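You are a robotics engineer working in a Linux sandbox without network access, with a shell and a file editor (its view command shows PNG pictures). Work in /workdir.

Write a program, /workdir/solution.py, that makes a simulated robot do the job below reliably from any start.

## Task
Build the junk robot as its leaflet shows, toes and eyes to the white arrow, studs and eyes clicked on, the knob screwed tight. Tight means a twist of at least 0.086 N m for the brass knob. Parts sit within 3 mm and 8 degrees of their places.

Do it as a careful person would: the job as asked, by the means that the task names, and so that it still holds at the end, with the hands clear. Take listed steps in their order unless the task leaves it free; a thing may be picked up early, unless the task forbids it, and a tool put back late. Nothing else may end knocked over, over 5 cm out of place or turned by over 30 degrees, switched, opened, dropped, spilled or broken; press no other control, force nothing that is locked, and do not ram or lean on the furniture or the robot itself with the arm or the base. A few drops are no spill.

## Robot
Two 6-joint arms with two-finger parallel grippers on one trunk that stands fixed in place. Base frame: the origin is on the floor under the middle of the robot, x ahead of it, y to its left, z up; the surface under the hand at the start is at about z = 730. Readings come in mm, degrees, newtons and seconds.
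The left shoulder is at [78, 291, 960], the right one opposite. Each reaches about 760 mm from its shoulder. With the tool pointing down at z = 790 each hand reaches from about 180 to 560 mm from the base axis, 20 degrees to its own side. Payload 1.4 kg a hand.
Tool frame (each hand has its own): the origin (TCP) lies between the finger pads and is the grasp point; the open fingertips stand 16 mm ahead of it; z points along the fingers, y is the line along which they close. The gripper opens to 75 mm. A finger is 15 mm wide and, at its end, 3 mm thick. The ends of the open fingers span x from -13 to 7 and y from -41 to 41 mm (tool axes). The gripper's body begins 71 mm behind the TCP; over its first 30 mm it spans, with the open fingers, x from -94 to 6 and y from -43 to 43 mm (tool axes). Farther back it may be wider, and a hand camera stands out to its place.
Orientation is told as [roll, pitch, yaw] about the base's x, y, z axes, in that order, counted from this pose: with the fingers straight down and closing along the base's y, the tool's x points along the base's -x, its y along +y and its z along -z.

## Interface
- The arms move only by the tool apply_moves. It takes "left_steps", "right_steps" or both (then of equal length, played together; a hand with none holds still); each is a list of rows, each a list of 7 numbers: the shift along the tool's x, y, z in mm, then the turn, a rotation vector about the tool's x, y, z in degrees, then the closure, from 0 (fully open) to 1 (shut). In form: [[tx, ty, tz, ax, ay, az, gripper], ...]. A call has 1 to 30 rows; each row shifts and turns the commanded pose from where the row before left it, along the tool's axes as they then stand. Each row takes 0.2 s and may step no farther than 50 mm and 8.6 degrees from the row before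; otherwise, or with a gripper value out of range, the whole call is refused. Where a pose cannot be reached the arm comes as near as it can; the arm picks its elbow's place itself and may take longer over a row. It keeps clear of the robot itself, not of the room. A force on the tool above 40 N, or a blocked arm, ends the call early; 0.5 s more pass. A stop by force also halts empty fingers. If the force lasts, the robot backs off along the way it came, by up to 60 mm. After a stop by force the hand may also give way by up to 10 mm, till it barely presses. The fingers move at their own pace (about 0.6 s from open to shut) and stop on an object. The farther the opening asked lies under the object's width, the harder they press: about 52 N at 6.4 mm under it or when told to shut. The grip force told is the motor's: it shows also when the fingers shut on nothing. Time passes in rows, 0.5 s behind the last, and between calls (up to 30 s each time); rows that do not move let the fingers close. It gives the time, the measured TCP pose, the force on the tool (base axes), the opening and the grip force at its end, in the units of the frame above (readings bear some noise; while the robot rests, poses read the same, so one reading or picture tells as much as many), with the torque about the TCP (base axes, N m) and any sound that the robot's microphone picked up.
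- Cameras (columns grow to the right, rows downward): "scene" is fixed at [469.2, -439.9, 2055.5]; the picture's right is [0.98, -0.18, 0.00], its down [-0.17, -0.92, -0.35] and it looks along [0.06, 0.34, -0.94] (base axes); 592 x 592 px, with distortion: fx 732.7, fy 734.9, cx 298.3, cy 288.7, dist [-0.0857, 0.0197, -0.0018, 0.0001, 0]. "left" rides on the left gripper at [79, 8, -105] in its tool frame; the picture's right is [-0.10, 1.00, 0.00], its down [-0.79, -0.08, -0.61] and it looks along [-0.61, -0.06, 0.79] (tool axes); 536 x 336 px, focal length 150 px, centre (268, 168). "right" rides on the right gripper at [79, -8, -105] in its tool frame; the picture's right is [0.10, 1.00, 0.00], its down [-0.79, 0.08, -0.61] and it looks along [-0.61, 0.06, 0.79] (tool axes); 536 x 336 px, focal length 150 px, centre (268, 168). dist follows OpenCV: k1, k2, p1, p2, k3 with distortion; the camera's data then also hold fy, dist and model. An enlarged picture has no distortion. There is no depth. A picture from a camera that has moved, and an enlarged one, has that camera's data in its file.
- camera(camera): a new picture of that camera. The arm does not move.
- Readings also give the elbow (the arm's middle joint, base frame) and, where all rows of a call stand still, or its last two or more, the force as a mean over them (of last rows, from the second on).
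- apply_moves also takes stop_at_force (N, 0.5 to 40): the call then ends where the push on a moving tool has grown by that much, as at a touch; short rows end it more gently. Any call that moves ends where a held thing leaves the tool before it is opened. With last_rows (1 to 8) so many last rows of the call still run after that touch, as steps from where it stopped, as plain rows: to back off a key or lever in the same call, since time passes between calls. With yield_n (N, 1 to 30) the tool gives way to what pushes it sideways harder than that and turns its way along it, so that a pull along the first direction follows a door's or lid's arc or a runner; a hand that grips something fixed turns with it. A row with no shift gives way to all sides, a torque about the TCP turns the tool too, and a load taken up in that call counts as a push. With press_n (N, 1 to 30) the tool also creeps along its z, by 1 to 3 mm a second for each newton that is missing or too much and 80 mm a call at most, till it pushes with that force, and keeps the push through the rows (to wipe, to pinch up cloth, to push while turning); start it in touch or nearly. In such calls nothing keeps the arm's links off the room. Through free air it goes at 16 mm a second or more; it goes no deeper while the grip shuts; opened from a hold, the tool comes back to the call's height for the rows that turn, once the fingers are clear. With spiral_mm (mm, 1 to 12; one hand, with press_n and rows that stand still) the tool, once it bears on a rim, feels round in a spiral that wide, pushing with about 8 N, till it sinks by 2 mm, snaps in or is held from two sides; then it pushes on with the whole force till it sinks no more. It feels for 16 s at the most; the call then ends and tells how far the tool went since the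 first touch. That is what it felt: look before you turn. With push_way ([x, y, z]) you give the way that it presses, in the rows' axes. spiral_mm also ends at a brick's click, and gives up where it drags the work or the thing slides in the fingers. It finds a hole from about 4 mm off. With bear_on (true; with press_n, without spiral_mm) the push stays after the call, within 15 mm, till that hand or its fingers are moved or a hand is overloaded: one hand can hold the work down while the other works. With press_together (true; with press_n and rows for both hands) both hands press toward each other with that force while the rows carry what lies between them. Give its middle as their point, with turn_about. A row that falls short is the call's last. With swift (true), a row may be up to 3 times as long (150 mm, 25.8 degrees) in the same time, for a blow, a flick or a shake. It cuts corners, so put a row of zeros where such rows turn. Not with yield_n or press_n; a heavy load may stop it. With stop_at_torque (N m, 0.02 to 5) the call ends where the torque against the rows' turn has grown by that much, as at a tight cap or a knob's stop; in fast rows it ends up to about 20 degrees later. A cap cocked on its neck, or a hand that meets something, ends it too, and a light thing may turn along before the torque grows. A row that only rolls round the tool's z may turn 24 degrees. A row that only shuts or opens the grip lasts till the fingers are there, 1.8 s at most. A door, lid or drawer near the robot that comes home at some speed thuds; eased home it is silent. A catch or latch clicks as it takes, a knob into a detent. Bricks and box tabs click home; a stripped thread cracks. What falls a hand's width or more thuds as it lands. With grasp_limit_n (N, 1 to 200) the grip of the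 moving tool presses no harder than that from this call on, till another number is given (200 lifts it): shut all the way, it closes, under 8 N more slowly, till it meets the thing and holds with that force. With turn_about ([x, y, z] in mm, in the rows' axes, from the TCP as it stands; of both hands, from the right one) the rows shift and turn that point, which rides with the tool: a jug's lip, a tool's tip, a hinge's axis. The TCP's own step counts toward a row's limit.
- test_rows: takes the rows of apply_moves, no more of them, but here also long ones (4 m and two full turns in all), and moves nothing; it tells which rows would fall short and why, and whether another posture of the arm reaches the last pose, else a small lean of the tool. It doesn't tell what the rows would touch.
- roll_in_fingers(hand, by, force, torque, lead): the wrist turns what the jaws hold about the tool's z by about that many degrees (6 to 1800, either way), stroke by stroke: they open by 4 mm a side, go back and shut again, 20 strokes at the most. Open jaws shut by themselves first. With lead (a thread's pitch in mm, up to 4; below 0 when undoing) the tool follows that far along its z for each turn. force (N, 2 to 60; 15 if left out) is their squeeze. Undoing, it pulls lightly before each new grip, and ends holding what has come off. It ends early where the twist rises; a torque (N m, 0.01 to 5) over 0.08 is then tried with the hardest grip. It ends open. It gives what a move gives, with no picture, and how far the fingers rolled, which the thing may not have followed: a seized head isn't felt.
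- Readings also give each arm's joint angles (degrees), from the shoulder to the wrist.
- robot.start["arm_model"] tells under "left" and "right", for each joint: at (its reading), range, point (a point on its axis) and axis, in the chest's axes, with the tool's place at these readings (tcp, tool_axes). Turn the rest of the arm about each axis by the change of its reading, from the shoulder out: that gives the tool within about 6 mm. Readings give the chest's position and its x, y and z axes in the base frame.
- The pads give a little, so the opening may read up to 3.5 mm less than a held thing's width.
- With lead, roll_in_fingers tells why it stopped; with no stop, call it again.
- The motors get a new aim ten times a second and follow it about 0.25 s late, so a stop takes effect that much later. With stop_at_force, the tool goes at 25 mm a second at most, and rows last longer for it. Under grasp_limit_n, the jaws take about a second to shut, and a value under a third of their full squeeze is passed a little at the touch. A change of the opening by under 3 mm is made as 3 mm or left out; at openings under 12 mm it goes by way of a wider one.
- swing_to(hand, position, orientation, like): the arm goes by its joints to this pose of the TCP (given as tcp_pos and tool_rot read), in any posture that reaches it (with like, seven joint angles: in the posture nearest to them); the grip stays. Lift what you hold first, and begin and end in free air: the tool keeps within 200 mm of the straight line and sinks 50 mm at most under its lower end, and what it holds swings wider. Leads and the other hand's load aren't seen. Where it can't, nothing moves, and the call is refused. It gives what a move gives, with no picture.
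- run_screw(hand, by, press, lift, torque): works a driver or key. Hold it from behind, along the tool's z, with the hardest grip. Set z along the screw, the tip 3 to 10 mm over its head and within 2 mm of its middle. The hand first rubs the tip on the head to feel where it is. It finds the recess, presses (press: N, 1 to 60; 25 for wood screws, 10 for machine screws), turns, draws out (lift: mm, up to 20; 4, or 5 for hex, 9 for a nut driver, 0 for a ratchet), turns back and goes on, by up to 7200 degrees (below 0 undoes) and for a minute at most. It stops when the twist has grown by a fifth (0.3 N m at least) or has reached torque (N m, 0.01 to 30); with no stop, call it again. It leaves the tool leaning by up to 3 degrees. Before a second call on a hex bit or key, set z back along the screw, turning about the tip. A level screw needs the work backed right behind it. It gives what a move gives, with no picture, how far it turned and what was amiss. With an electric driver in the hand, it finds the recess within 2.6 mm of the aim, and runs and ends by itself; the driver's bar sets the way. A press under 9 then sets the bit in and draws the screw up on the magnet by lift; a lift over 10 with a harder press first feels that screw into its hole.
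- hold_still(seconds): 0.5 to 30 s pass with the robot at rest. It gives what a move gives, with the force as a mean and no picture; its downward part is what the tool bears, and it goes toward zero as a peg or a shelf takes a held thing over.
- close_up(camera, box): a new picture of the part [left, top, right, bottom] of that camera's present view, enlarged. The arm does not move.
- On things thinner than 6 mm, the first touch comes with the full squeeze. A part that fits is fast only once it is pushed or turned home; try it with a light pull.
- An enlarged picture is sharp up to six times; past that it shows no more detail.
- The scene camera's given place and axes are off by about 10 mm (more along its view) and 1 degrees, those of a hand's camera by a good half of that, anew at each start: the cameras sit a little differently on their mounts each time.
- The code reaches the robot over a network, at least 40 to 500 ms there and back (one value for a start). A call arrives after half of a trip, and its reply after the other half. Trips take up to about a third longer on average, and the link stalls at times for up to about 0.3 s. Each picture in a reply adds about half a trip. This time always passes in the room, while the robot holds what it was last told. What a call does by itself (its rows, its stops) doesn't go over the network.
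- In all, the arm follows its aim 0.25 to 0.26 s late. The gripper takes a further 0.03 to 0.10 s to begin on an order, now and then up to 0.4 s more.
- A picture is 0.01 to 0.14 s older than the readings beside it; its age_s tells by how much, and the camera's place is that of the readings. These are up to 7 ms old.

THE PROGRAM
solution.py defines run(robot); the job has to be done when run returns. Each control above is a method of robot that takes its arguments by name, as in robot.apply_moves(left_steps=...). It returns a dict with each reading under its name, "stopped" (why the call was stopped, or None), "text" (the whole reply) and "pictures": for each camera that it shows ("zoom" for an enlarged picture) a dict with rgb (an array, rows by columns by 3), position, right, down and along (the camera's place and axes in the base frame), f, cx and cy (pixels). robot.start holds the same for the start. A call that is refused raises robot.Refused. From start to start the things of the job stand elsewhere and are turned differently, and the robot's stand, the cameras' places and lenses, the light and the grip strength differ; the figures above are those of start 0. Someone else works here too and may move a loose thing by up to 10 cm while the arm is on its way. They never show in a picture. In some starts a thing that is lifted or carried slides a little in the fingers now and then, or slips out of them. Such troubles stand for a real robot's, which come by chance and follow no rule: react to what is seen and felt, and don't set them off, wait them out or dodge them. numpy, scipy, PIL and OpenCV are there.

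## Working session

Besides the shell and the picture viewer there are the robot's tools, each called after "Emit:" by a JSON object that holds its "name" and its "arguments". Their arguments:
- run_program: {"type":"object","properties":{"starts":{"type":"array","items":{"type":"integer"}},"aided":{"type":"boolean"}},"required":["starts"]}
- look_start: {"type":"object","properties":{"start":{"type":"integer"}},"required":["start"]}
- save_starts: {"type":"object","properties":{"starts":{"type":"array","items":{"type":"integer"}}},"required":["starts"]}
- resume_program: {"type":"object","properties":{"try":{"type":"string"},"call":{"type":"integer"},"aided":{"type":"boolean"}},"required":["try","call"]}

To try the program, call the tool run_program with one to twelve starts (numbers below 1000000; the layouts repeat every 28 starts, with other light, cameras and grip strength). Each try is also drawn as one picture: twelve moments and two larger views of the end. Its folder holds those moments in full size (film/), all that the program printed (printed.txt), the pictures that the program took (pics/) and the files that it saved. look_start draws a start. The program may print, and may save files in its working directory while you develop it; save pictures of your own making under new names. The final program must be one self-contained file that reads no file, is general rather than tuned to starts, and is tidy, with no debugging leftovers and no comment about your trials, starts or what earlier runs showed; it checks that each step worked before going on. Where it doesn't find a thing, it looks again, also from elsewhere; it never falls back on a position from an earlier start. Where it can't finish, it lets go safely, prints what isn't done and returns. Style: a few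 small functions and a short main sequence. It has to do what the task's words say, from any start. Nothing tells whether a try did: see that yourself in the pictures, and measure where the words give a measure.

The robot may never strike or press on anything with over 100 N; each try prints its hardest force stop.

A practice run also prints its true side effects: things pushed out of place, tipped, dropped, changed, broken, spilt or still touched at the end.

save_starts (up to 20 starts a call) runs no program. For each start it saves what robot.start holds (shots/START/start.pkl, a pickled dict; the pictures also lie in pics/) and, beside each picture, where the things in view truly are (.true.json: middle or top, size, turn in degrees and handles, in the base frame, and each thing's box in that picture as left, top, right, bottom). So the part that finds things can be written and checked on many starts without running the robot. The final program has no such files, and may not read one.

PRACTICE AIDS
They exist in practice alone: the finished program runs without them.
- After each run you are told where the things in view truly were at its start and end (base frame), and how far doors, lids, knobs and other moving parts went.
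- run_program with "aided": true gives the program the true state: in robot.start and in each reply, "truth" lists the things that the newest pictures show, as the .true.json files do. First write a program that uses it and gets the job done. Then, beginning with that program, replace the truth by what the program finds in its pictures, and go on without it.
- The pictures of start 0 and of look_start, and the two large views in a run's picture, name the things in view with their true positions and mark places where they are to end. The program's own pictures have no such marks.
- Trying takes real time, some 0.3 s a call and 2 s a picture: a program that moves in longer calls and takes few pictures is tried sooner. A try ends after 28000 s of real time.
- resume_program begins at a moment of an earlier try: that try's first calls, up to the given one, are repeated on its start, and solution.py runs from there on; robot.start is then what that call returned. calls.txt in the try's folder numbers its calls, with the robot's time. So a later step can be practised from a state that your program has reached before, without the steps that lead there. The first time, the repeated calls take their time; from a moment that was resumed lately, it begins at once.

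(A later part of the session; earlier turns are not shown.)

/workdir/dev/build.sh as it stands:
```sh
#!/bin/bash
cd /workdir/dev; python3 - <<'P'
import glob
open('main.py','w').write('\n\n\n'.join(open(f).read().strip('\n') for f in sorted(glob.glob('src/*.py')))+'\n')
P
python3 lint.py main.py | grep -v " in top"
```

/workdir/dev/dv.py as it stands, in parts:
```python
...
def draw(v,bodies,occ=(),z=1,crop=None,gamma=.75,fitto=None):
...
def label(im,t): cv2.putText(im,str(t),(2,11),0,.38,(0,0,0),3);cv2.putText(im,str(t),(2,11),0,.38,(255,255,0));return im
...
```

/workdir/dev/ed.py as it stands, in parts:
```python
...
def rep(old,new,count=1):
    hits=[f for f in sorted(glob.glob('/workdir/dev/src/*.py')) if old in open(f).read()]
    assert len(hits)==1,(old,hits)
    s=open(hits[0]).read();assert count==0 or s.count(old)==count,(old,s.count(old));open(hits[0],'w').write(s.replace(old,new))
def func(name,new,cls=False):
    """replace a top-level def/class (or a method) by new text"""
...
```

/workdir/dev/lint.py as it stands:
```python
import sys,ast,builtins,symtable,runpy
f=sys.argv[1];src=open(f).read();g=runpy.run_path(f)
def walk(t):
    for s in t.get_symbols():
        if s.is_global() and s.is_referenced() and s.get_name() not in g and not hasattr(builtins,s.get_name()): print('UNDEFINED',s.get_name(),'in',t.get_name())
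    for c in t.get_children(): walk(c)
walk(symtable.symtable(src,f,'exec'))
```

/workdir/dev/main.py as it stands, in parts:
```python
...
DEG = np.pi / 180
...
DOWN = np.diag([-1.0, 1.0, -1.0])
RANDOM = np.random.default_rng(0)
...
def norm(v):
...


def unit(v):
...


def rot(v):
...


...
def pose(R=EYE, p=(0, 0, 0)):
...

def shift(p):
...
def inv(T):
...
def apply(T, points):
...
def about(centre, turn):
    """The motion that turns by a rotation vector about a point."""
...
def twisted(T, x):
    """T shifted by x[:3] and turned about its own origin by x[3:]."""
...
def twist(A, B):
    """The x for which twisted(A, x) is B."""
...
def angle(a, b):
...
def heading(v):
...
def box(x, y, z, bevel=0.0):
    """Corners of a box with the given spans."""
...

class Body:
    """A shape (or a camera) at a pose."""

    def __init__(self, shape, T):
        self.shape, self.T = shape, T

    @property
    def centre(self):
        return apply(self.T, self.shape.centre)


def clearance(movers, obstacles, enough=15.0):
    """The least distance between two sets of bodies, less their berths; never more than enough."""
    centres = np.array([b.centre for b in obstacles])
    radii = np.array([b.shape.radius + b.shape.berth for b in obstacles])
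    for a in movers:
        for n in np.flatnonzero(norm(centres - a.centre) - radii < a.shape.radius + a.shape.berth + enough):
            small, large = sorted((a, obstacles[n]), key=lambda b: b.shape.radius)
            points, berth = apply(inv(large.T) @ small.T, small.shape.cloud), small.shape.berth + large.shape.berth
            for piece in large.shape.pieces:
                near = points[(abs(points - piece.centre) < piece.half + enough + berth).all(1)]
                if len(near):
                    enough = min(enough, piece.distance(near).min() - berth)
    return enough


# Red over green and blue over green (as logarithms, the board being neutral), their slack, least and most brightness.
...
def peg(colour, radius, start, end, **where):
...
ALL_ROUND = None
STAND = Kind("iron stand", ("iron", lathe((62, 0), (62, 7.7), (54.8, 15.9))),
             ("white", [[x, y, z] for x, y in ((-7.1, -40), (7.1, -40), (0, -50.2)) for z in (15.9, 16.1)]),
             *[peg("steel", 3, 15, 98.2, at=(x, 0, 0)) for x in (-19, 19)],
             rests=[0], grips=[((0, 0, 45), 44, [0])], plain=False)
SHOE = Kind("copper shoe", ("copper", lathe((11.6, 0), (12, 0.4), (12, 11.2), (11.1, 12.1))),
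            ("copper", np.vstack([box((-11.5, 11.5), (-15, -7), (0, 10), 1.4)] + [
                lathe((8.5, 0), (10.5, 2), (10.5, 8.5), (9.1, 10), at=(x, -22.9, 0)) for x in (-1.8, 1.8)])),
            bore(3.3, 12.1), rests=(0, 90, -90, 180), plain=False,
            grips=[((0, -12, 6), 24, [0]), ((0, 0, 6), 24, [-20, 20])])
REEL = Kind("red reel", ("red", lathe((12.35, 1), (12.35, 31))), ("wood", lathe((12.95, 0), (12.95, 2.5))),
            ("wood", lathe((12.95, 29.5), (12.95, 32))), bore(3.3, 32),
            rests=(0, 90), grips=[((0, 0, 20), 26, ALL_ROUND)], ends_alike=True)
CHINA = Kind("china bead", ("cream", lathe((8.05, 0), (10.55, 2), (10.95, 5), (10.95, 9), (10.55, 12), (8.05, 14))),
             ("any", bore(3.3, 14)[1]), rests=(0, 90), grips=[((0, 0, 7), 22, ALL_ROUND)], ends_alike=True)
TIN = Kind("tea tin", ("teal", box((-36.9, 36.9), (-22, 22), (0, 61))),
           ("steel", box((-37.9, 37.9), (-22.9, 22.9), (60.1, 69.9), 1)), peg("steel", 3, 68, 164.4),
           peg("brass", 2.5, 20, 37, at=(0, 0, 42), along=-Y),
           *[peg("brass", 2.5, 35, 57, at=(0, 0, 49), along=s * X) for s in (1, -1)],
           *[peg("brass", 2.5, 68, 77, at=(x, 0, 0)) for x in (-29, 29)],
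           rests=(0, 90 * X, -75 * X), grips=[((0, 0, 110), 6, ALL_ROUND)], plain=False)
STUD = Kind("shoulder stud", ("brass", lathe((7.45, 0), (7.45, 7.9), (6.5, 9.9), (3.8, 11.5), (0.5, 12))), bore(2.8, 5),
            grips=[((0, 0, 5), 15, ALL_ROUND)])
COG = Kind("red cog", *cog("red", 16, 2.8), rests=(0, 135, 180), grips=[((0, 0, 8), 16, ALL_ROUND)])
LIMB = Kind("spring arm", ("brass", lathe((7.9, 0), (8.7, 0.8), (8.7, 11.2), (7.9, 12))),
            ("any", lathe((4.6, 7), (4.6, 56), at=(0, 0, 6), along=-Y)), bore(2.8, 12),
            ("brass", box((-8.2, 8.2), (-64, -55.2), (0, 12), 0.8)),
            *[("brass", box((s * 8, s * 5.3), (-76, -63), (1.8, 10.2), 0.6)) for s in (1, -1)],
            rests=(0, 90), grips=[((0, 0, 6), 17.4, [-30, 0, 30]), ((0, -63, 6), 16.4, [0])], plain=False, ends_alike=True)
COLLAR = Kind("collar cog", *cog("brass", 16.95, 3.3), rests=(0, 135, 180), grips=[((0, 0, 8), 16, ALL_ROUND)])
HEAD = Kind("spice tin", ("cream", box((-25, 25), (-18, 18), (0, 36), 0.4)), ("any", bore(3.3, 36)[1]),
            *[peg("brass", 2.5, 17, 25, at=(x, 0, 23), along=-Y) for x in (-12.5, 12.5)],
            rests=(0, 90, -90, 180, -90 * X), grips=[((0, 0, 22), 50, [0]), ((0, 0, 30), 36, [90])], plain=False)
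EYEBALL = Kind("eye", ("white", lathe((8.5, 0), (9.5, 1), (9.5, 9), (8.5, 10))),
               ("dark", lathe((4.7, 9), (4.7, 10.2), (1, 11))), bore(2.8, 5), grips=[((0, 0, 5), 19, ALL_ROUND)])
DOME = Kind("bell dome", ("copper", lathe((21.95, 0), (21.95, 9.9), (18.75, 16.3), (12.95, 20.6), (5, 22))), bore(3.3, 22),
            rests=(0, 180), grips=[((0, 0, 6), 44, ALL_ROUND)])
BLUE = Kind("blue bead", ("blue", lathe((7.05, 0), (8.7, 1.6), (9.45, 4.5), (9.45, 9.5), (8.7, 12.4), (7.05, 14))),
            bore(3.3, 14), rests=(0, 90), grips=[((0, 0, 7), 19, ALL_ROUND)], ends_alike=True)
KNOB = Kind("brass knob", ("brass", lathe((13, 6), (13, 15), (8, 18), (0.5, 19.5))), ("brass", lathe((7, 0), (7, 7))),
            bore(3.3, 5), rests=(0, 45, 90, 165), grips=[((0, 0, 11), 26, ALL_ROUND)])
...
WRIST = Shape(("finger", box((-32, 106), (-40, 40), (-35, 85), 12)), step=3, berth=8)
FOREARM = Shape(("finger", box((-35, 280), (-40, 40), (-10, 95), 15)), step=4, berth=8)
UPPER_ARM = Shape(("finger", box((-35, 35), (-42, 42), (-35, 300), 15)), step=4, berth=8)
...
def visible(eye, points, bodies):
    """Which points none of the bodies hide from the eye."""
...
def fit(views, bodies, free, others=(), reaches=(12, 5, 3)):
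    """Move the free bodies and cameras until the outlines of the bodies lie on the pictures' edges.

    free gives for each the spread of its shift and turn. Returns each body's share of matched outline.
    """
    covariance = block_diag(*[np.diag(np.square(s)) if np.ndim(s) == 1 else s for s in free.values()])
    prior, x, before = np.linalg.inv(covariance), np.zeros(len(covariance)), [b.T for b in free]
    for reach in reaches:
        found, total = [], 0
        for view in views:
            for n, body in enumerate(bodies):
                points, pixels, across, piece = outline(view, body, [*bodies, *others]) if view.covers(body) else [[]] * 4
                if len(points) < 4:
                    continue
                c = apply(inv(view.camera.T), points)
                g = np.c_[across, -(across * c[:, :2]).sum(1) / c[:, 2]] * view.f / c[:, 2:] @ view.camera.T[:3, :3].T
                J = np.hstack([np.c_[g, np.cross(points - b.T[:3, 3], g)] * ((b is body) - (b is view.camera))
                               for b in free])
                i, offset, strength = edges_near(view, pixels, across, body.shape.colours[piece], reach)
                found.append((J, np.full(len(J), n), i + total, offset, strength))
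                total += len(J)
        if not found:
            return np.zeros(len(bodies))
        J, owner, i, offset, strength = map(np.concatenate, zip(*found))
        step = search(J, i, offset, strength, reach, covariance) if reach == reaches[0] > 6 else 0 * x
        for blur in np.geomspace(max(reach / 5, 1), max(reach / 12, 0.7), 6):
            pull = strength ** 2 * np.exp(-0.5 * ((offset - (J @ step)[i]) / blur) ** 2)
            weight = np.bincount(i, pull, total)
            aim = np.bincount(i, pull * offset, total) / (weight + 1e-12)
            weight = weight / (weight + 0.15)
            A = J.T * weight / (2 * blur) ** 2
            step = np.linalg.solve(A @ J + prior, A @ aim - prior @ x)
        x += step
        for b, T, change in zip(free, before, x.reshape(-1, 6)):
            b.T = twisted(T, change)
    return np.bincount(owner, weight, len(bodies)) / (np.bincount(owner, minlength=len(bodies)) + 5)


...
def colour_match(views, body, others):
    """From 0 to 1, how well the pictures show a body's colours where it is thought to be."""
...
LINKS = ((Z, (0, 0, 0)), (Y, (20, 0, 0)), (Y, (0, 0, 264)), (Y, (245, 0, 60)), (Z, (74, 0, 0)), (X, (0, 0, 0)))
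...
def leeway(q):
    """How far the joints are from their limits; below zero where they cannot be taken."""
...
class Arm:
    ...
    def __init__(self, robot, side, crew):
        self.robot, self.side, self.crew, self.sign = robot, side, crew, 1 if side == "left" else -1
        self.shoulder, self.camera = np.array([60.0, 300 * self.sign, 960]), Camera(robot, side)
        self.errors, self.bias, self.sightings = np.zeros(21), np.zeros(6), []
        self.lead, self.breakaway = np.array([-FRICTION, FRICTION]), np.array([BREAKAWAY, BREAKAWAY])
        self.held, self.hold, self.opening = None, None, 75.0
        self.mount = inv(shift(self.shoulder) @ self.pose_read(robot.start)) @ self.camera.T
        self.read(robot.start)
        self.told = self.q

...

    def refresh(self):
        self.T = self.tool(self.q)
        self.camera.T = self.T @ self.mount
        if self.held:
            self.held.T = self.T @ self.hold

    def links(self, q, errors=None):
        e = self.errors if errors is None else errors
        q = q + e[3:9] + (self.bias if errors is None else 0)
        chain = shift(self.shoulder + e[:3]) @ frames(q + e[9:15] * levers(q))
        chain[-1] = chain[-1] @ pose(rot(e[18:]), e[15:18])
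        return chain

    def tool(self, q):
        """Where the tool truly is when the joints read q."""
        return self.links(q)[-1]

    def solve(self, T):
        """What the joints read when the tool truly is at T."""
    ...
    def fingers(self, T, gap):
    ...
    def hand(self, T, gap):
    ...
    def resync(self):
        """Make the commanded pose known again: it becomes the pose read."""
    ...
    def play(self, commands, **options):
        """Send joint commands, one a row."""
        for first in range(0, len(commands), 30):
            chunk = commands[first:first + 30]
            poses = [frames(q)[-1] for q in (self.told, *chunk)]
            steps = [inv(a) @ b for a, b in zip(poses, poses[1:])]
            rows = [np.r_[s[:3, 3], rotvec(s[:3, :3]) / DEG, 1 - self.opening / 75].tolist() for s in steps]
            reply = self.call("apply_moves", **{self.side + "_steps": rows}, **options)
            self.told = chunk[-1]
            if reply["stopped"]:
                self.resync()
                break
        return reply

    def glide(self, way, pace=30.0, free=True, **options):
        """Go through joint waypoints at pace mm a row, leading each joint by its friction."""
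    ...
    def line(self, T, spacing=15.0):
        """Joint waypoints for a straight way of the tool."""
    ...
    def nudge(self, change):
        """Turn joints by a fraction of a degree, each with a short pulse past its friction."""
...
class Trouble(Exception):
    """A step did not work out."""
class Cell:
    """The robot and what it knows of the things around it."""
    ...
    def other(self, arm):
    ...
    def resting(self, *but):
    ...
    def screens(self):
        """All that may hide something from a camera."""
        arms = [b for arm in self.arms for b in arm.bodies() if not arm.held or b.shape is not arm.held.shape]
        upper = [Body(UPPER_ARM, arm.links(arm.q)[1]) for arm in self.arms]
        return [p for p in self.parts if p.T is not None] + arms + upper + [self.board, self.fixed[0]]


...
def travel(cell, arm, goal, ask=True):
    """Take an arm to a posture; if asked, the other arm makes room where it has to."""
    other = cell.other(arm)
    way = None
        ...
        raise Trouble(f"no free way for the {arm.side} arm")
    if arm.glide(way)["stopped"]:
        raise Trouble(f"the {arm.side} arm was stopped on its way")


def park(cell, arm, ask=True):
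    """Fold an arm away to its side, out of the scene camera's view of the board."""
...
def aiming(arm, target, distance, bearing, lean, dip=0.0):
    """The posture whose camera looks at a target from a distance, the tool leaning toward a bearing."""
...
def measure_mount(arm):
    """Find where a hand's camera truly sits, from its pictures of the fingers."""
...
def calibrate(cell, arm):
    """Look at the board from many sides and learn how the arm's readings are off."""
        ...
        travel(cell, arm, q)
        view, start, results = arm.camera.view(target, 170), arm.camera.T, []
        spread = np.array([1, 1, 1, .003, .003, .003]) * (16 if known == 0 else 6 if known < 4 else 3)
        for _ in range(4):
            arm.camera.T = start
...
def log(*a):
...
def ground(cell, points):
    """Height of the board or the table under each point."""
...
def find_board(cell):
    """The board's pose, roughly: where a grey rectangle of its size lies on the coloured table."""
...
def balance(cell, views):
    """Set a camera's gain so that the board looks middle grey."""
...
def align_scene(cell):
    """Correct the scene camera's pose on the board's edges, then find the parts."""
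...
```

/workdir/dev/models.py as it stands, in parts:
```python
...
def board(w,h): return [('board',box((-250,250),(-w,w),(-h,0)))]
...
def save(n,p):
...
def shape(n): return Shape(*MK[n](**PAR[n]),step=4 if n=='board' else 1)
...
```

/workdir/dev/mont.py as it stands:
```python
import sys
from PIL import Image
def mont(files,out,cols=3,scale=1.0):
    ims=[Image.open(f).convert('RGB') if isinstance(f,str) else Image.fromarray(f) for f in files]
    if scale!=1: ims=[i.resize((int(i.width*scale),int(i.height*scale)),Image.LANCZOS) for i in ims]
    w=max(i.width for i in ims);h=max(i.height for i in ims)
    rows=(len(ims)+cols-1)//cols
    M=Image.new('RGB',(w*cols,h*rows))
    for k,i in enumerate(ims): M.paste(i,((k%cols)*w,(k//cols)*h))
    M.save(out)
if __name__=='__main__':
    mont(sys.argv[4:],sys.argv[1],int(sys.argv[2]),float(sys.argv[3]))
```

View /workdir/tmp/a.png

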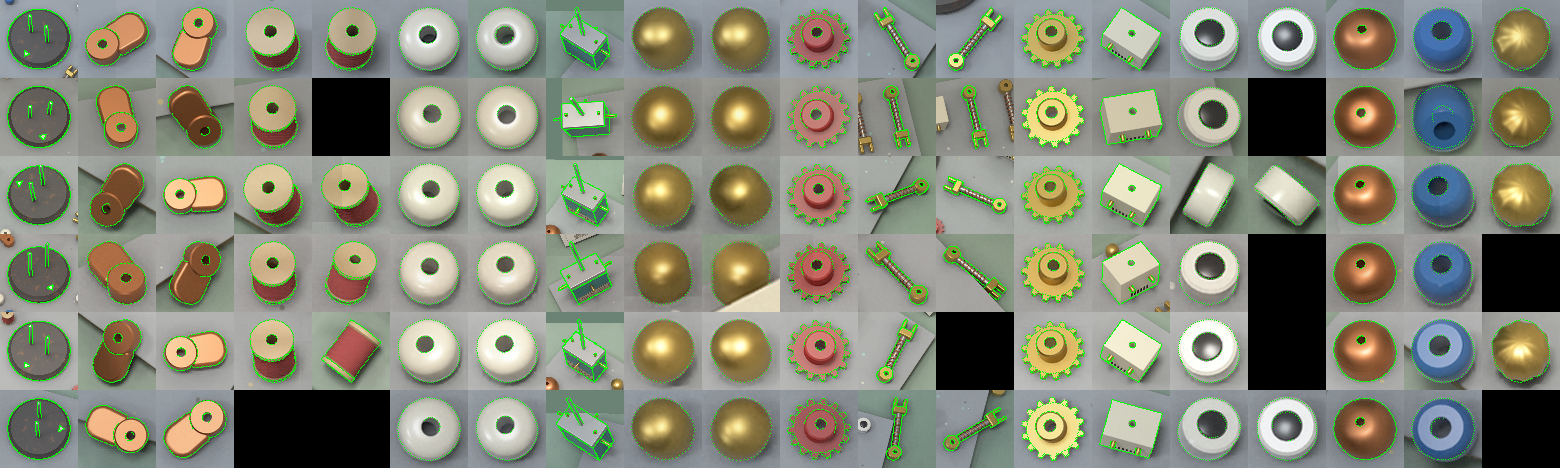

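```bash
cd /workdir/dev; python3 - <<'E'
from ed import *
func('Body','''
class Body:
    """A shape (or a camera) at a pose, which is None while unknown. It moves along with its carrier."""

    def __init__(self, shape, T):
        self.shape, self.local, self.carrier = shape, T, None

    @property
    def T(self):
        return self.carrier.T @ self.local if self.carrier else self.local

    @T.setter
    def T(self, T):
        self.local = inv(self.carrier.T) @ T if self.carrier else T

    @property
    def centre(self):
        return apply(self.T, self.shape.centre)

    def attach(self, carrier):
        T, self.carrier = self.T, carrier
        self.T = T

    def rides(self, other):
        return self is other or bool(self.carrier) and self.carrier.rides(other)
''')
rep("((b is body) - (b is view.camera))","(body.rides(b) - (b is view.camera))")
rep("""    prior, x, before = np.linalg.inv(covariance), np.zeros(len(covariance)), [b.T for b in free]
""","""    prior, x = np.linalg.inv(covariance), np.zeros(len(covariance))
    before = [(b.local @ inv(b.T), b.T) for b in free]
""")
rep("""        for b, T, change in zip(free, before, x.reshape(-1, 6)):
            b.T = twisted(T, change)""","""        for b, (to_carrier, T), change in zip(free, before, x.reshape(-1, 6)):
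            b.local = to_carrier @ twisted(T, change)""")
rep("self.held, self.hold, self.opening = None, None, 75.0","self.held, self.opening = None, 75.0")
func('refresh','''
    def refresh(self):
        self.camera.T = self.tool(self.q) @ self.mount

    @property
    def T(self):
        return self.camera.T @ inv(self.mount)

    @property
    def hold(self):
        """The pose of the held part in the tool's frame."""
        return self.mount @ self.held.local

    def believe_camera(self):
        """Take the camera's fitted pose as true for the postures near this one."""
        self.bias = self.bias + np.nan_to_num(self.solve(self.T) - self.q).clip(-0.1, 0.1)
''',cls=True)
rep("""        arms = [b for arm in self.arms for b in arm.bodies() if not arm.held or b.shape is not arm.held.shape]
        upper = [Body(UPPER_ARM, arm.links(arm.q)[1]) for arm in self.arms]
        return [p for p in self.parts if p.T is not None] + arms + upper + [self.board, self.fixed[0]]""",
"""        bodies = [p for p in self.parts if p.T is not None] + [self.board, self.fixed[0]]
        for arm in self.arms:
            for body in arm.bodies(laden=False) + [Body(UPPER_ARM, arm.links(arm.q)[1])]:
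                body.attach(arm.camera)
                bodies.append(body)
        return bodies""")
func('bodies','''
    def bodies(self, q=None, gap=None, laden=True):
        chain = self.links(self.q if q is None else q)
        load = [Body(self.held.shape, chain[-1] @ self.hold)] if self.held and laden else []
        return self.hand(chain[-1], gap or self.gap) + load + [Body(WRIST, chain[3]), Body(FOREARM, chain[2])]
''',cls=True)
rep("""    if arm.glide(way)["stopped"]:
        raise Trouble(f"the {arm.side} arm was stopped on its way")""","""    arm.bias = arm.bias * np.exp(-(norm(goal - arm.q) / 0.5) ** 2)
    if arm.glide(way, 25 if arm.held else 33)["stopped"]:
        raise Trouble(f"the {arm.side} arm was stopped on its way")""")
rep("""            if reply["stopped"]:
""","""            if reply["stopped"]:
                log("STOP", reply["text"][:300])
""")
func('grip','''
    def sway(self, point):
        """How a point that rides with the tool moves with each joint."""
        chain = self.links(self.q)
        return np.array([np.cross(T[:3, :3] @ axis, point - T[:3, 3]) for T, (axis, _) in zip(chain, LINKS)]).T

    def trim(self, goal, point, axis, across, along):
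        """Nudge the tool until a point (in the tool's frame) is where the goal has it, within the two tolerances."""
        W = (EYE - np.outer(axis, axis)) / across + np.outer(axis, axis) / along
        for n in range(14):
            miss = W @ (apply(goal, point) - apply(self.T, point))
            if norm(miss) < 1:
                log("  trim", n, np.linalg.solve(W, miss))
                return True
            J, choices = W @ self.sway(apply(self.T, point)), []
            for used, price in (([3, 4], 0), ([1, 3, 4], 0.6), ([2, 3, 4], 0.6)):
                change = np.zeros(6)
                change[used] = np.linalg.solve(J[:, used].T @ J[:, used] + 200 * np.eye(len(used)), J[:, used].T @ miss)
                choices.append((norm(J @ change - miss) ** 2 + 200 * change @ change + price, change))
            change = min(choices, key=lambda c: c[0])[1]
            self.nudge(change * (norm(J.T) * abs(change) > 0.4))
        log("  trim failed", np.linalg.solve(W, miss))
        return False

    def grip(self, opening, **options):
        self.opening = float(np.clip(opening, 0, 75))
        return self.play([self.told], **options)
''',cls=True)
E
cat > src/9a_plan.py <<'E'
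# ---------------------------------------------------------------- choosing grips

class Seat:
    """Where a part belongs: on which host, at what pose there, and how far its peg stands out from that."""

    def __init__(self, kind, host, place, peg, R=EYE):
        self.kind, self.host, self.local, self.peg, self.part = kind, host, pose(R, place), peg, None

    def at(self, out=0.0):
        """The part's pose when it is so far out along the peg."""
        return self.host.T @ self.local @ shift(Z * out)


class Grip:
    """One way for an arm to take a part: the tool's pose in the part's frame, and the width there."""

    def __init__(self, arm, local, width, cost):
        self.arm, self.local, self.width, self.cost = arm, local, width, cost


def strain(q):
    """How unwelcome a posture is."""
    return np.inf if leeway(q) < 0 else np.exp(-leeway(q) / (6 * DEG)) + 0.15 * (q[4] ** 2 + 0.3 * q[5] ** 2)


def grips(cell, kind, T):
    """The reachable grips on a part that lies at T, the handiest first."""
    found = []
    level = heading(T[2, :2]) / DEG + 90
    for point, width, bearings in kind.grips:
        for bearing in level + np.arange(0, 360, 15) if bearings is ALL_ROUND else np.r_[bearings, np.add(bearings, 180)]:
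            for lean in np.arange(-180, 180, 7.5) * DEG:
                R = T[:3, :3] @ rot(Z * (bearing + 90) * DEG) @ rot(-Y * lean) @ DOWN
                if abs(R[2, 1]) > 0.55:
                    break
                if R[2, 2] > -0.5:
                    continue
                pad = [3 * -R[2, 0] - 0.5, 0, 11 if point[2] < 15 else 4]
                tool = pose(R, apply(T, point) - R @ pad)
                tips = apply(tool, box((-7, 6), (-width / 2 - 8, width / 2 + 8), (16,)))
                lift = max(0, (ground(cell, tips) + 1.8 - tips[:, 2]).max())
                tool = shift(Z * lift) @ tool
                for arm in cell.arms:
                    cost = strain(arm.solve(tool)) + 1.2 * (1 + R[2, 2]) + 0.1 * lift + abs(R[2, 1])
                    if lift < 5 and cost < np.inf and leeway(arm.solve(shift(Z * 30) @ tool)) > 0:
                        found.append(Grip(arm, inv(T) @ tool, width, cost))
    return sorted(found, key=lambda g: g.cost)


def room(cell, grip, T, part, spare):
    """The clearance of an arm that has a part at T between its fingers, with spare mm of opening."""
    return clearance(grip.arm.bodies(grip.arm.solve(T @ grip.local), grip.width + spare, False), cell.fixed + cell.resting(part))


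def crowding(cell, grip, T, part):
    """How unwelcome a grip is for what lies around it."""
    if clearance(grip.arm.hand(T @ grip.local, grip.width + 12), [Body(part.shape, T)]) < 1:
        return np.inf
    gap = room(cell, grip, T, part, 12)
    above = room(cell, grip, shift(Z * 8) @ T, part, 12) if gap > 1 else 0
    return np.inf if above < 2 else 0.15 * max(0, 9 - above)


def mountings(cell, grip, part, seat):
    """The cheapest way to seat a part held so: cost, the part's turn on the seat, and how far out it is let go."""
    turns = [rot(Z * a) for a in np.arange(0, 360, 15) * DEG] if seat.kind.plain else [EYE]
    turns = [pose(R) for R in turns]
    if seat.kind.ends_alike:
        turns += [T @ about(seat.kind.centre, Y * np.pi) for T in turns]
    ways = []
    for turn in turns:
        tool = seat.at(seat.peg + 12) @ turn @ grip.local
        ways.append((strain(grip.arm.solve(tool)) + 2 * (1 + tool[:3, 2] @ seat.at()[:3, 2]) ** 2, turn))
    best = np.inf, None, None
    falls = seat.local[2, 2] > 0.9 and seat.peg > 30
    for cost, turn in sorted(ways, key=lambda w: w[0]):
        if cost >= best[0]:
            break
        reached = None
        for out in np.linspace(seat.peg + 12, 0, int(seat.peg / 12) + 3):
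            T = seat.at(out) @ turn
            if leeway(grip.arm.solve(T @ grip.local)) < 0 or room(cell, grip, T, part, 6) < (3 if out > 3 and falls else 0.5):
                break
            reached = out
        if reached is not None and reached <= falls * min(seat.peg - 15, 45) and cost + reached / 30 < best[0]:
            best = cost + reached / 30, turn, reached
    return best


def direct_grip(cell, part, T, seat):
    """The best grip that takes a part from T straight to its seat, with its cost."""
    best, known = (np.inf, None), {}
    for grip in grips(cell, part.shape, T):
        if grip.cost >= best[0]:
            break
        key = (grip.arm, *grip.local[2, :3].round(2)) if part.shape.plain else grip
        if key not in known:
            known[key] = mountings(cell, grip, part, seat)[0]
        cost = grip.cost + known[key]
        if cost < best[0]:
            best = min(best, (cost + crowding(cell, grip, T, part), grip), key=lambda b: b[0])
    return best


def watch(cell, arm, worker, postures, point):
    """Bring an arm's camera to where it sees a point that the other arm works at, from another side."""
    work = [b for q in postures for b in worker.bodies(q)]
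    own = point - (worker.tool(postures[0]) @ worker.mount)[:3, 3]
    spots = point + 7 * np.vstack([EYE, -EYE, 0 * X])
    screens, best = cell.resting() + worker.bodies(postures[0], laden=False), (-np.inf, None)
    for n in range(1500):
        if n > 250 and best[1] is not None:
            break
        bearing = heading(point - arm.shoulder) + RANDOM.uniform(-1.2, 1.2)
        aside = rot(Z * bearing) @ Y * RANDOM.uniform(-90, 90)
        q = aiming(arm, point + aside, RANDOM.uniform(150, 300), bearing, RANDOM.uniform(10, 95) * DEG,
                   RANDOM.uniform(5, 35) * DEG) if n else arm.q
        if leeway(q) < 0:
            continue
        camera = arm.tool(q) @ arm.mount
        sight = point - camera[:3, 3]
        worth = min(np.sin(angle(sight, own)), 0.9) - norm(sight) / 400 + 0.2 * (n == 0)
        if worth + 1 > best[0] and angle(sight, camera[:3, 2]) < 40 * DEG:
            worth += visible(camera[:3, 3], spots, screens + arm.bodies(q)).mean()
            if worth > best[0] and clearance(arm.bodies(q), cell.fixed + cell.resting() + work, 20) >= 20:
                best = worth, q
    if best[1] is None:
        raise Trouble("no place from which to watch")
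    if best[1] is not arm.q:
        travel(cell, arm, best[1])
E
cat > src/9b_skill.py <<'E'
# ---------------------------------------------------------------- handling parts

def spread(shift_mm, turn_deg):
    return np.r_[np.broadcast_to(shift_mm, 3), np.broadcast_to(turn_deg, 3) * DEG]


def locate_hand(cell, arm, point):
    """Correct an arm's pose on the board and the things that its camera sees around a point."""
    view = arm.camera.view(point, 130)
    fit([view], [cell.board] + cell.resting(), {arm.camera: spread(1.2, 0.3)}, cell.screens(), (8, 4, 3))
    arm.believe_camera()
    return view


def pick(cell, grip, part):
    """Take a part up."""
    arm = grip.arm
    spare = next((s for s in (24, 18) if room(cell, grip, part.T, part, s + 4) > 1), 12)
    arm.opening = arm.gap = min(grip.width + spare, 75)
    travel(cell, arm, arm.solve(shift(Z * 25) @ part.T @ grip.local))
    locate_hand(cell, arm, part.centre)
    before = part.T
    for height, doubt in ((6, 2.0), (0, 0.7)):
        view = arm.camera.view(apply(arm.T, Z * 10) if part.shape.radius > 60 else part.centre, min(part.shape.radius + 10, 90))
        flat = abs(part.T[2, 2]) > 0.9999
        score = fit([view], [part], {part: spread([doubt, doubt, 0.01 if flat else doubt], [0.01, 0.01, 2] if flat else 2 * doubt),
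                                     arm.camera: spread(0.5, 0.15)}, cell.screens(), (int(14 * doubt), 6, 3))[0]
        arm.believe_camera()
        log("  sees", score, colour_match([view], part, cell.screens()), twist(before, part.T) / spread(1, 1))
        snap("pick", cell, [view], [part])
        arm.glide(arm.line(shift(Z * height) @ part.T @ grip.local), 10, free=height > 0)
    arm.trim(part.T @ grip.local, Z * 12, Z, 1.2, 0.9)
    arm.grip(0, grasp_limit_n=25)
    log("  gap", arm.gap, grip.width, arm.force)
    if abs(arm.gap - grip.width) > 4.5:
        raise Trouble(f"the {part.shape.name} is not between the fingers")
    arm.held = part
    part.attach(arm.camera)
    part.T = shift(-arm.T[:3, 1] * (arm.hold @ grip.local)[1, 3]) @ part.T


def check_hold(cell, arm):
    """Measure how the part sits in the fingers."""
    part, before = arm.held, arm.hold
    view = arm.camera.view(part.centre, part.shape.radius + 8)
    score = fit([view], [part], {part: spread(1.5, 3)}, cell.screens(), (24, 8, 4, 3))[0]
    log("  hold", score, twist(before, arm.hold) / spread(1, 1))
    snap("hold", cell, [view], [part])


def look_at_work(cell, arm, seat, doubt):
    """Measure, with both hands' cameras, how the held part stands to its host."""
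    part = arm.held
    views = [a.camera.view(part.T[:3, 3], 50 if part.shape is TIN else 34) for a in cell.arms]
    free = {part: spread(0.5, 0.8), seat.host: spread([doubt, doubt, 0.3], [0.2, 0.2, doubt])}
    free.update({a.camera: spread(0.6 * doubt, 0.12 * doubt) for a in cell.arms})
    bodies = [part, seat.host] + [p for p in cell.resting(seat.host) if p.rides(seat.host)]
    scores = fit(views, bodies, free, cell.screens(), (int(14 * doubt), 5, 3, 3))
    for a in cell.arms:
        a.believe_camera()
    log("  work", scores[:2], apply(inv(seat.at(seat.peg)), part.T[:3, 3]), np.cross(seat.at()[:3, 2], part.T[:3, 2]) / DEG, arm.force)
    snap("work", cell, views, bodies)
    return scores


def squared(part, seat, out):
    """The pose on the seat's axis that is nearest to how the part is turned now."""
    T = seat.at(out)
    return T @ pose(rot(Z * heading((inv(T) @ part.T)[:, 0]))) if part.shape.plain else T


def bring(cell, grip, seat):
    """Carry the held part to just off the tip of its peg. Returns how far out it is to be let go."""
    arm, part = grip.arm, grip.arm.held
    grip.local = inv(arm.hold)
    cost, turn, release = mountings(cell, grip, part, seat)
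    log("  mounting", cost, release)
    if turn is None:
        raise Trouble(f"the {part.shape.name} cannot be seated as it is held")
    postures = [arm.solve(seat.at(out) @ turn @ grip.local) for out in (seat.peg + 10, release)]
    part.T = part.T @ inv(turn)
    tip = seat.at(seat.peg)[:3, 3]
    watch(cell, cell.other(arm), arm, postures, tip)
    travel(cell, arm, postures[0])
    for a in cell.arms:
        locate_hand(cell, a, tip)
    look_at_work(cell, arm, seat, 1.2)
    return release


def thread(cell, arm, seat):
    """Line the held part's hole up with the peg and start it on."""
    part = arm.held
    for attempt in range(4):
        arm.glide(arm.line(squared(part, seat, seat.peg + 4) @ inv(arm.hold)), 8)
        for n in range(4):
            look_at_work(cell, arm, seat, 0.5)
            way, stroke = -seat.at()[:3, 2], arm.sway(part.T[:3, 3])[:, 1]
            single = angle(stroke, way) < 25 * DEG
            way = unit(stroke) if single else way
            goal = shift(-2.5 * way) @ squared(part, seat, seat.peg) @ inv(arm.hold)
            before = arm.q
            arm.trim(goal, arm.hold[:3, 3], way, 0.35 + 0.2 * (n > 0), 1.6 + 0.3 * (n > 0))
            if arm.q is before:
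                break
        depth = (seat.at(seat.peg - 5)[:3, 3] - part.T[:3, 3]) @ way
        arm.glide([arm.q + np.eye(6)[1] * depth / norm(stroke)] if single else arm.line(shift(way * depth) @ arm.T), 5, False)
        look_at_work(cell, arm, seat, 1.0)
        at = apply(inv(seat.at(seat.peg)), part.T[:3, 3])
        if at[2] < -2 and norm(at[:2]) < 1.2:
            return
        arm.glide(arm.line(shift(-way * 10) @ arm.T), 8, False)
        look_at_work(cell, arm, seat, 1.2)
    raise Trouble(f"the {part.shape.name} does not go onto its peg")


def slide(cell, arm, seat, out):
    arm.glide(arm.line(squared(arm.held, seat, out) @ inv(arm.hold)), 6, False)
    look_at_work(cell, arm, seat, 1.5)


def let_go(cell, arm, carrier):
    """Open the fingers a little and draw them away."""
    part = arm.held
    part.attach(carrier)
    arm.held = None
    gap = arm.gap
    arm.grip(next((gap + s for s in (18, 12) if clearance(arm.fingers(arm.T, gap + s + 3), cell.resting(part)) > 0), gap + 8))
    ways = [shift(30 * unit(v)) @ arm.T for v in (-arm.T[:3, 2], Z - arm.T[:3, 2], Z, part.T[:3, 2])]
    ways = [T for T in ways if leeway(arm.solve(T)) > -2 * DEG]
    T = max(ways, key=lambda T: clearance(arm.bodies(arm.solve(T)), cell.fixed + cell.resting(part), 8))
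    arm.glide(arm.line(T), 12)


def mount(cell, seat):
    loose = [p for p in cell.resting() if p.shape is seat.kind and not p.carrier]
    cost, grip, part = min([(*direct_grip(cell, p, p.T, seat), p) for p in loose], key=lambda c: c[0])
    if cost == np.inf:
        raise Trouble("no direct grip")
    log(seat.kind.name, grip.arm.side, cost, "lean", angle(grip.local[:3, 2], -Z) / DEG, part.centre)
    arm = grip.arm
    pick(cell, grip, part)
    arm.glide(arm.line(shift(Z * 25) @ arm.T), 12)
    check_hold(cell, arm)
    release = bring(cell, grip, seat)
    thread(cell, arm, seat)
    slide(cell, arm, seat, release + 3)
    let_go(cell, arm, seat.host)
    part.T, seat.part = squared(part, seat, 0), part


def leaflet(cell):
    """The seats, in the leaflet's order."""
    stand, tin, head = (next(p for p in cell.parts if p.shape is k) for k in (STAND, TIN, HEAD))
    front = rot(X * np.pi / 2)
    return [*[Seat(kind, stand, (x, 0, z), 98.2 - z) for kind, z in ((SHOE, 16), (REEL, 28), (CHINA, 60)) for x in (-19, 19)],
            Seat(TIN, stand, (0, 0, 74), 24.2),
            *[Seat(STUD, tin, (x, 0, 70), 7) for x in (-29, 29)],
            Seat(COG, tin, (0, -22, 42), 15, front),
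            *[Seat(LIMB, tin, (37 * s, 0, 49), 20, rot(Z * s * np.pi / 2) @ front) for s in (-1, 1)],
            Seat(COLLAR, tin, (0, 0, 70), 94.4), Seat(HEAD, tin, (0, 0, 82), 82.4),
            *[Seat(EYEBALL, head, (x, -18, 23), 7, front) for x in (-12.5, 12.5)],
            *[Seat(kind, tin, (0, 0, z), 164.4 - z) for kind, z in ((DOME, 118), (BLUE, 140), (KNOB, 154))]]


def snap(*a):
    pass


def get_ready(robot):
    cell = Cell(robot)
    find_board(cell)
    for arm in cell.arms:
        arm.resync()
        measure_mount(arm)
        park(cell, arm)
    align_scene(cell)
    for arm in cell.arms:
        calibrate(cell, arm)
        park(cell, arm)
    return cell
E
python3 - <<'E'
from ed import *
rep("""        view, start, results = arm.camera.view(target, 170), arm.camera.T, []
        spread = np.array""","""        view, start, results = arm.camera.view(target, 170), arm.camera.T, []
        balance(cell, views + [view]) if not views else None
        spread = np.array""")
rep("""        balance(cell, views + [view]) if not views else None
""","""        if known < 2:
            balance(cell, [view])
""")
E
./build.sh
cat > lab.py <<'E'
"""dev harness: call counting, checkpoints, overlays"""
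from dv import *
import traceback,io
cv2.setNumThreads(1)
SHAPES={id(v):k for k,v in vars(main).items() if isinstance(v,Shape)}
class Bot:
    def __init__(s,robot): s._r=robot;s.n=0;s.start=robot.start;s.Refused=robot.Refused;s.clock=0;s.last=None
    def __getattr__(s,name):
        def f(**k):
            s.n+=1;r=getattr(s._r,name)(**k);s.clock=r.get('clock',s.clock);s.last=r
            for l in r['text'].split('\n'):
                if any(w in l.lower() for w in('sound','heard','click','thud','crack')): print(f'#{s.n} SOUND',l[:200])
            return r
        return f
BOT=None
class Pk(pickle.Pickler):
    def persistent_id(s,o): return 'bot' if isinstance(o,Bot) else SHAPES.get(id(o)) if isinstance(o,Shape) else None
class Un(pickle.Unpickler):
    def persistent_load(s,k): return BOT if k=='bot' else getattr(main,k)
def ckpt(*o):
    Pk(open(f'ck{BOT.n}.pkl','wb')).dump((BOT.n,o));print(f'== ckpt {BOT.n} clock {BOT.clock:.0f} cpu {time.process_time():.0f} real {time.time()-T0:.0f}',flush=True)
def load(path):
    n,o=Un(open(path,'rb')).load()
    if BOT: BOT.n=n
    return o
def begin(robot):
    global BOT,T0;BOT=Bot(robot);T0=time.time();os.makedirs('ov',exist_ok=True);return BOT
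def _snap(tag,cell,views,bodies):
    Image.fromarray(np.hstack([label(draw(v,bodies,cell.screens())[:336],f'{BOT.n} {tag}') for v in views])).save(f'ov/{BOT.n:04}_{tag}.jpg',quality=88)
def _log(*a): print(f'#{BOT.n if BOT else 0}',*[np.round(x,2) if isinstance(x,(float,np.floating,np.ndarray)) else x for x in a],flush=True)
main.snap=snap=_snap;main.log=log=_log
def pack(v): return dict(rgb=v.rgb,f=v.f,cx=v.middle[0]+.5,cy=v.middle[1]+.5,T=v.camera.T.copy(),cam=v.camera.name,gain=v.camera.gain.copy())
E
cat > ../solution.py <<'E'
import sys; sys.path.insert(0,'/workdir/dev')
from lab import *
def run(robot):
    cell=get_ready(begin(robot));seats=leaflet(cell);out={'looks':[]}
    for p in cell.resting():
        if p.shape is KNOB: p.T=shift([*p.centre[:2],742])
    out['scene']=[pack(cell.scene.view(p.centre,30)) for p in cell.resting() if p.shape in(KNOB,EYEBALL,HEAD)]
    for a in cell.arms:
        for p in cell.resting():
            n=0
            for k in range(300*(p.shape in(KNOB,EYEBALL,HEAD))):
                c=p.centre;q=aiming(a,c,RANDOM.uniform(130,190),heading(c-a.shoulder)+RANDOM.uniform(-1.2,1.2),RANDOM.uniform(30,75)*DEG,RANDOM.uniform(10,35)*DEG)
                if leeway(q)<.03 or clearance(a.bodies(q),cell.fixed+cell.resting(),16)<16: continue
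                travel(cell,a,q);w=locate_hand(cell,a,c);out['looks'].append((cell.resting().index(p),a.q,[pack(w),pack(a.camera.view(c,p.shape.radius*1.2))]));n+=1
                if n==3: break
        park(cell,a)
    nm={KNOB:'knob',EYEBALL:'eye',HEAD:'head'}
    out.update(board=cell.board.T,parts=[(nm.get(p.shape,'stud'),p.T,0) for p in cell.resting()],arms={a.side:(a.errors,a.mount) for a in cell.arms});pickle.dump(out,open('log.pkl','wb'))
    for s in seats[:7]:
        ckpt(cell,seats);mount(cell,s)
    ckpt(cell,seats)
E
```

```text
(no output)
```

Emit:
{"name": "run_program", "arguments": {"starts": [0], "aided": true}}

```text
start 0: the program crashed; ended at 318 s after 184 calls; force stops 0; side effects: none; picture: runs/012_start0/film.png
truly, at the start (base frame, mm): iron stand middle [527.0, 32.0, 791.0], turned -45.0 degrees; copper shoe middle [354.0, 74.0, 748.0], turned 114.0 degrees; red cotton reel middle [620.0, -73.0, 758.0], turned -46.0 degrees; china bead middle [343.0, -118.0, 737.0], turned -143.0 degrees; copper shoe middle [319.0, -8.0, 748.0], turned -26.0 degrees; red cotton reel middle [400.0, -66.0, 758.0], turned 38.0 degrees; china bead middle [450.0, -124.0, 749.0], turned -87.0 degrees; tea tin middle [414.0, 258.0, 824.0], turned 136.0 degrees; spring arm middle [553.0, -69.0, 748.0], turned 131.0 degrees; spring arm middle [739.0, -52.0, 748.0], turned -161.0 degrees; red cog middle [395.0, 45.0, 748.0], turned 138.0 degrees; collar cog middle [426.0, 122.0, 748.0], turned -45.0 degrees; spice tin middle [660.0, 7.0, 760.0], turned -45.0 degrees; bell dome middle [370.0, 175.0, 753.0], turned -45.0 degrees; blue bead middle [482.0, 124.0, 749.0], turned -31.0 degrees; shoulder stud middle [269.0, 78.0,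 748.0], turned -45.0 degrees
truly, at the end (base frame, mm): iron stand middle [527.0, 32.0, 791.0], turned -45.0 degrees; copper shoe middle [354.0, 74.0, 748.0], turned 114.0 degrees; red cotton reel middle [620.0, -73.0, 758.0], turned -46.0 degrees; china bead middle [343.0, -118.0, 737.0], turned -143.0 degrees; copper shoe middle [506.0, 38.0, 764.0], turned -45.0 degrees; red cotton reel middle [400.0, -66.0, 758.0], turned 38.0 degrees; china bead middle [450.0, -124.0, 749.0], turned -87.0 degrees; tea tin middle [414.0, 258.0, 824.0], turned 136.0 degrees; spring arm middle [553.0, -69.0, 748.0], turned 131.0 degrees; spring arm middle [739.0, -52.0, 748.0], turned -161.0 degrees; red cog middle [395.0, 45.0, 748.0], turned 138.0 degrees; collar cog middle [426.0, 122.0, 748.0], turned -45.0 degrees; spice tin middle [660.0, 7.0, 760.0], turned -45.0 degrees; bell dome middle [370.0, 175.0, 753.0], turned -45.0 degrees; blue bead middle [482.0, 124.0, 749.0], turned -31.0 degrees; shoulder stud middle [269.0, 78.0, 748.0], turned -45.0 degrees
3 -0.25  0.28 -0.11  2.08  2.54  0.    0.53 -0.61  3.36  1.2   0.  ] [ 1.73 -0.22 -1.28] [-0.08 -0.16  0.07]
#53 right sight 1 0.68 [-7.9  -5.23  0.98 -0.02  0.01  0.03]
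#55 right sight 1 0.7 [ 4.35  0.25 -1.05  0.    0.   -0.  ]
#57 right sight 1 0.7 [-0.96 -1.36 -0.75  0.   -0.   -0.  ]
#59 right sight 1 0.65 [ 1.6   1.52 -0.13  0.   -0.   -0.  ]
#61 right sight 1 0.65 [ 0.68 -0.69 -1.55 -0.    0.    0.01]
#63 right sight 1 0.68 [-1.02  1.51 -0.62 -0.01  0.    0.  ]
#65 right sight 1 0.7 [ 0.19 -0.49  0.9   0.   -0.    0.  ]
#67 right sight 1 0.68 [-0.06 -0.61  1.04  0.    0.   -0.  ]
#69 right sight 1 0.68 [ 0.73 -0.32  0.81  0.    0.   -0.  ]
#71 right sight 1 0.67 [ 0.45 -0.71  0.29  0.    0.   -0.  ]
#73 right sight 1 0.66 [-0.75  0.24 -0.32  0.    0.    0.  ]
#75 right sight 1 0.66 [-0.31  1.04  0.49  0.   -0.    0.  ]
#75 [0.76 0.88 1.19 1.03 1.73 1.88 0.42 0.87 1.04 1.17 1.04 0.93] [-8.63  7.36 -0.39] [-1.13 -0.24  0.38  1.13  0.69 -3.01  0.    0.32 -0.28  3.96  4.53  0.  ] [ 0.53  0.49 -0.61] [ 0.1  -0.2  -0.11]
== ckpt 139 clock 244 cpu 30 real 174
#139 copper shoe right 0.47 lean 30.0 [309.55  -5.3  748.15]
#143   sees 0.66 0.78 [-0.11  0.53 -0.    0.   -0.    0.89]
#145   sees 0.67 0.66 [-0.71  1.01 -0.    0.   -0.    1.06]
#148   trim 2 [-0.14 -0.03  0.61]
#149   gap 23.8 24 [-0.4 -0.1  0.1]
#151   hold 0.48 [-0.51  0.15  0.47 -0.02 -0.46  0.32]
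#151   mounting 0.05 0.0
#161   work [0.62 0.73] [-6.47  1.31 10.77] [-0.28  0.19 -0.  ] [-1.8  0.  -0.3]
#164   work [0.61 0.73] [ 1.83 -1.13 -0.  ] [-0.32  0.49  0.  ] [-0.3  0.1 -0.1]
#170   trim 6 [ 0.14 -0.08  0.88]
#172   work [0.61 0.71] [-0.57  0.55  1.42] [0.64 0.8  0.  ] [-0.2 -0.8 -0.4]
#174   trim 2 [ 0.08 -0.    1.23]
#176   work [0.61 0.72] [0.31 0.45 1.42] [0.58 0.8  0.  ] [-0.5 -1.  -0.9]
#176   trim 0 [-0.11  0.21  1.03]
#179   work [0.61 0.72] [ 0.18 -0.44 -3.41] [0.22 1.12 0.  ] [-0.5  0.  -0.6]
#182   work [0.46 0.71] [  0.32   0.17 -75.5 ] [ 0.21 -0.06 -0.  ] [-1.8 -1.3 -0.3]
== ckpt 184 clock 318 cpu 32 real 254
Traceback (most recent call last):
  File "solution.py", line 20, in run
    ckpt(cell,seats);mount(cell,s)
                     ~~~~~^^^^^^^^
  File "/workdir/dev/main.py", line 1336, in mount
    raise Trouble("no direct grip")
main.Trouble: no direct grip
```

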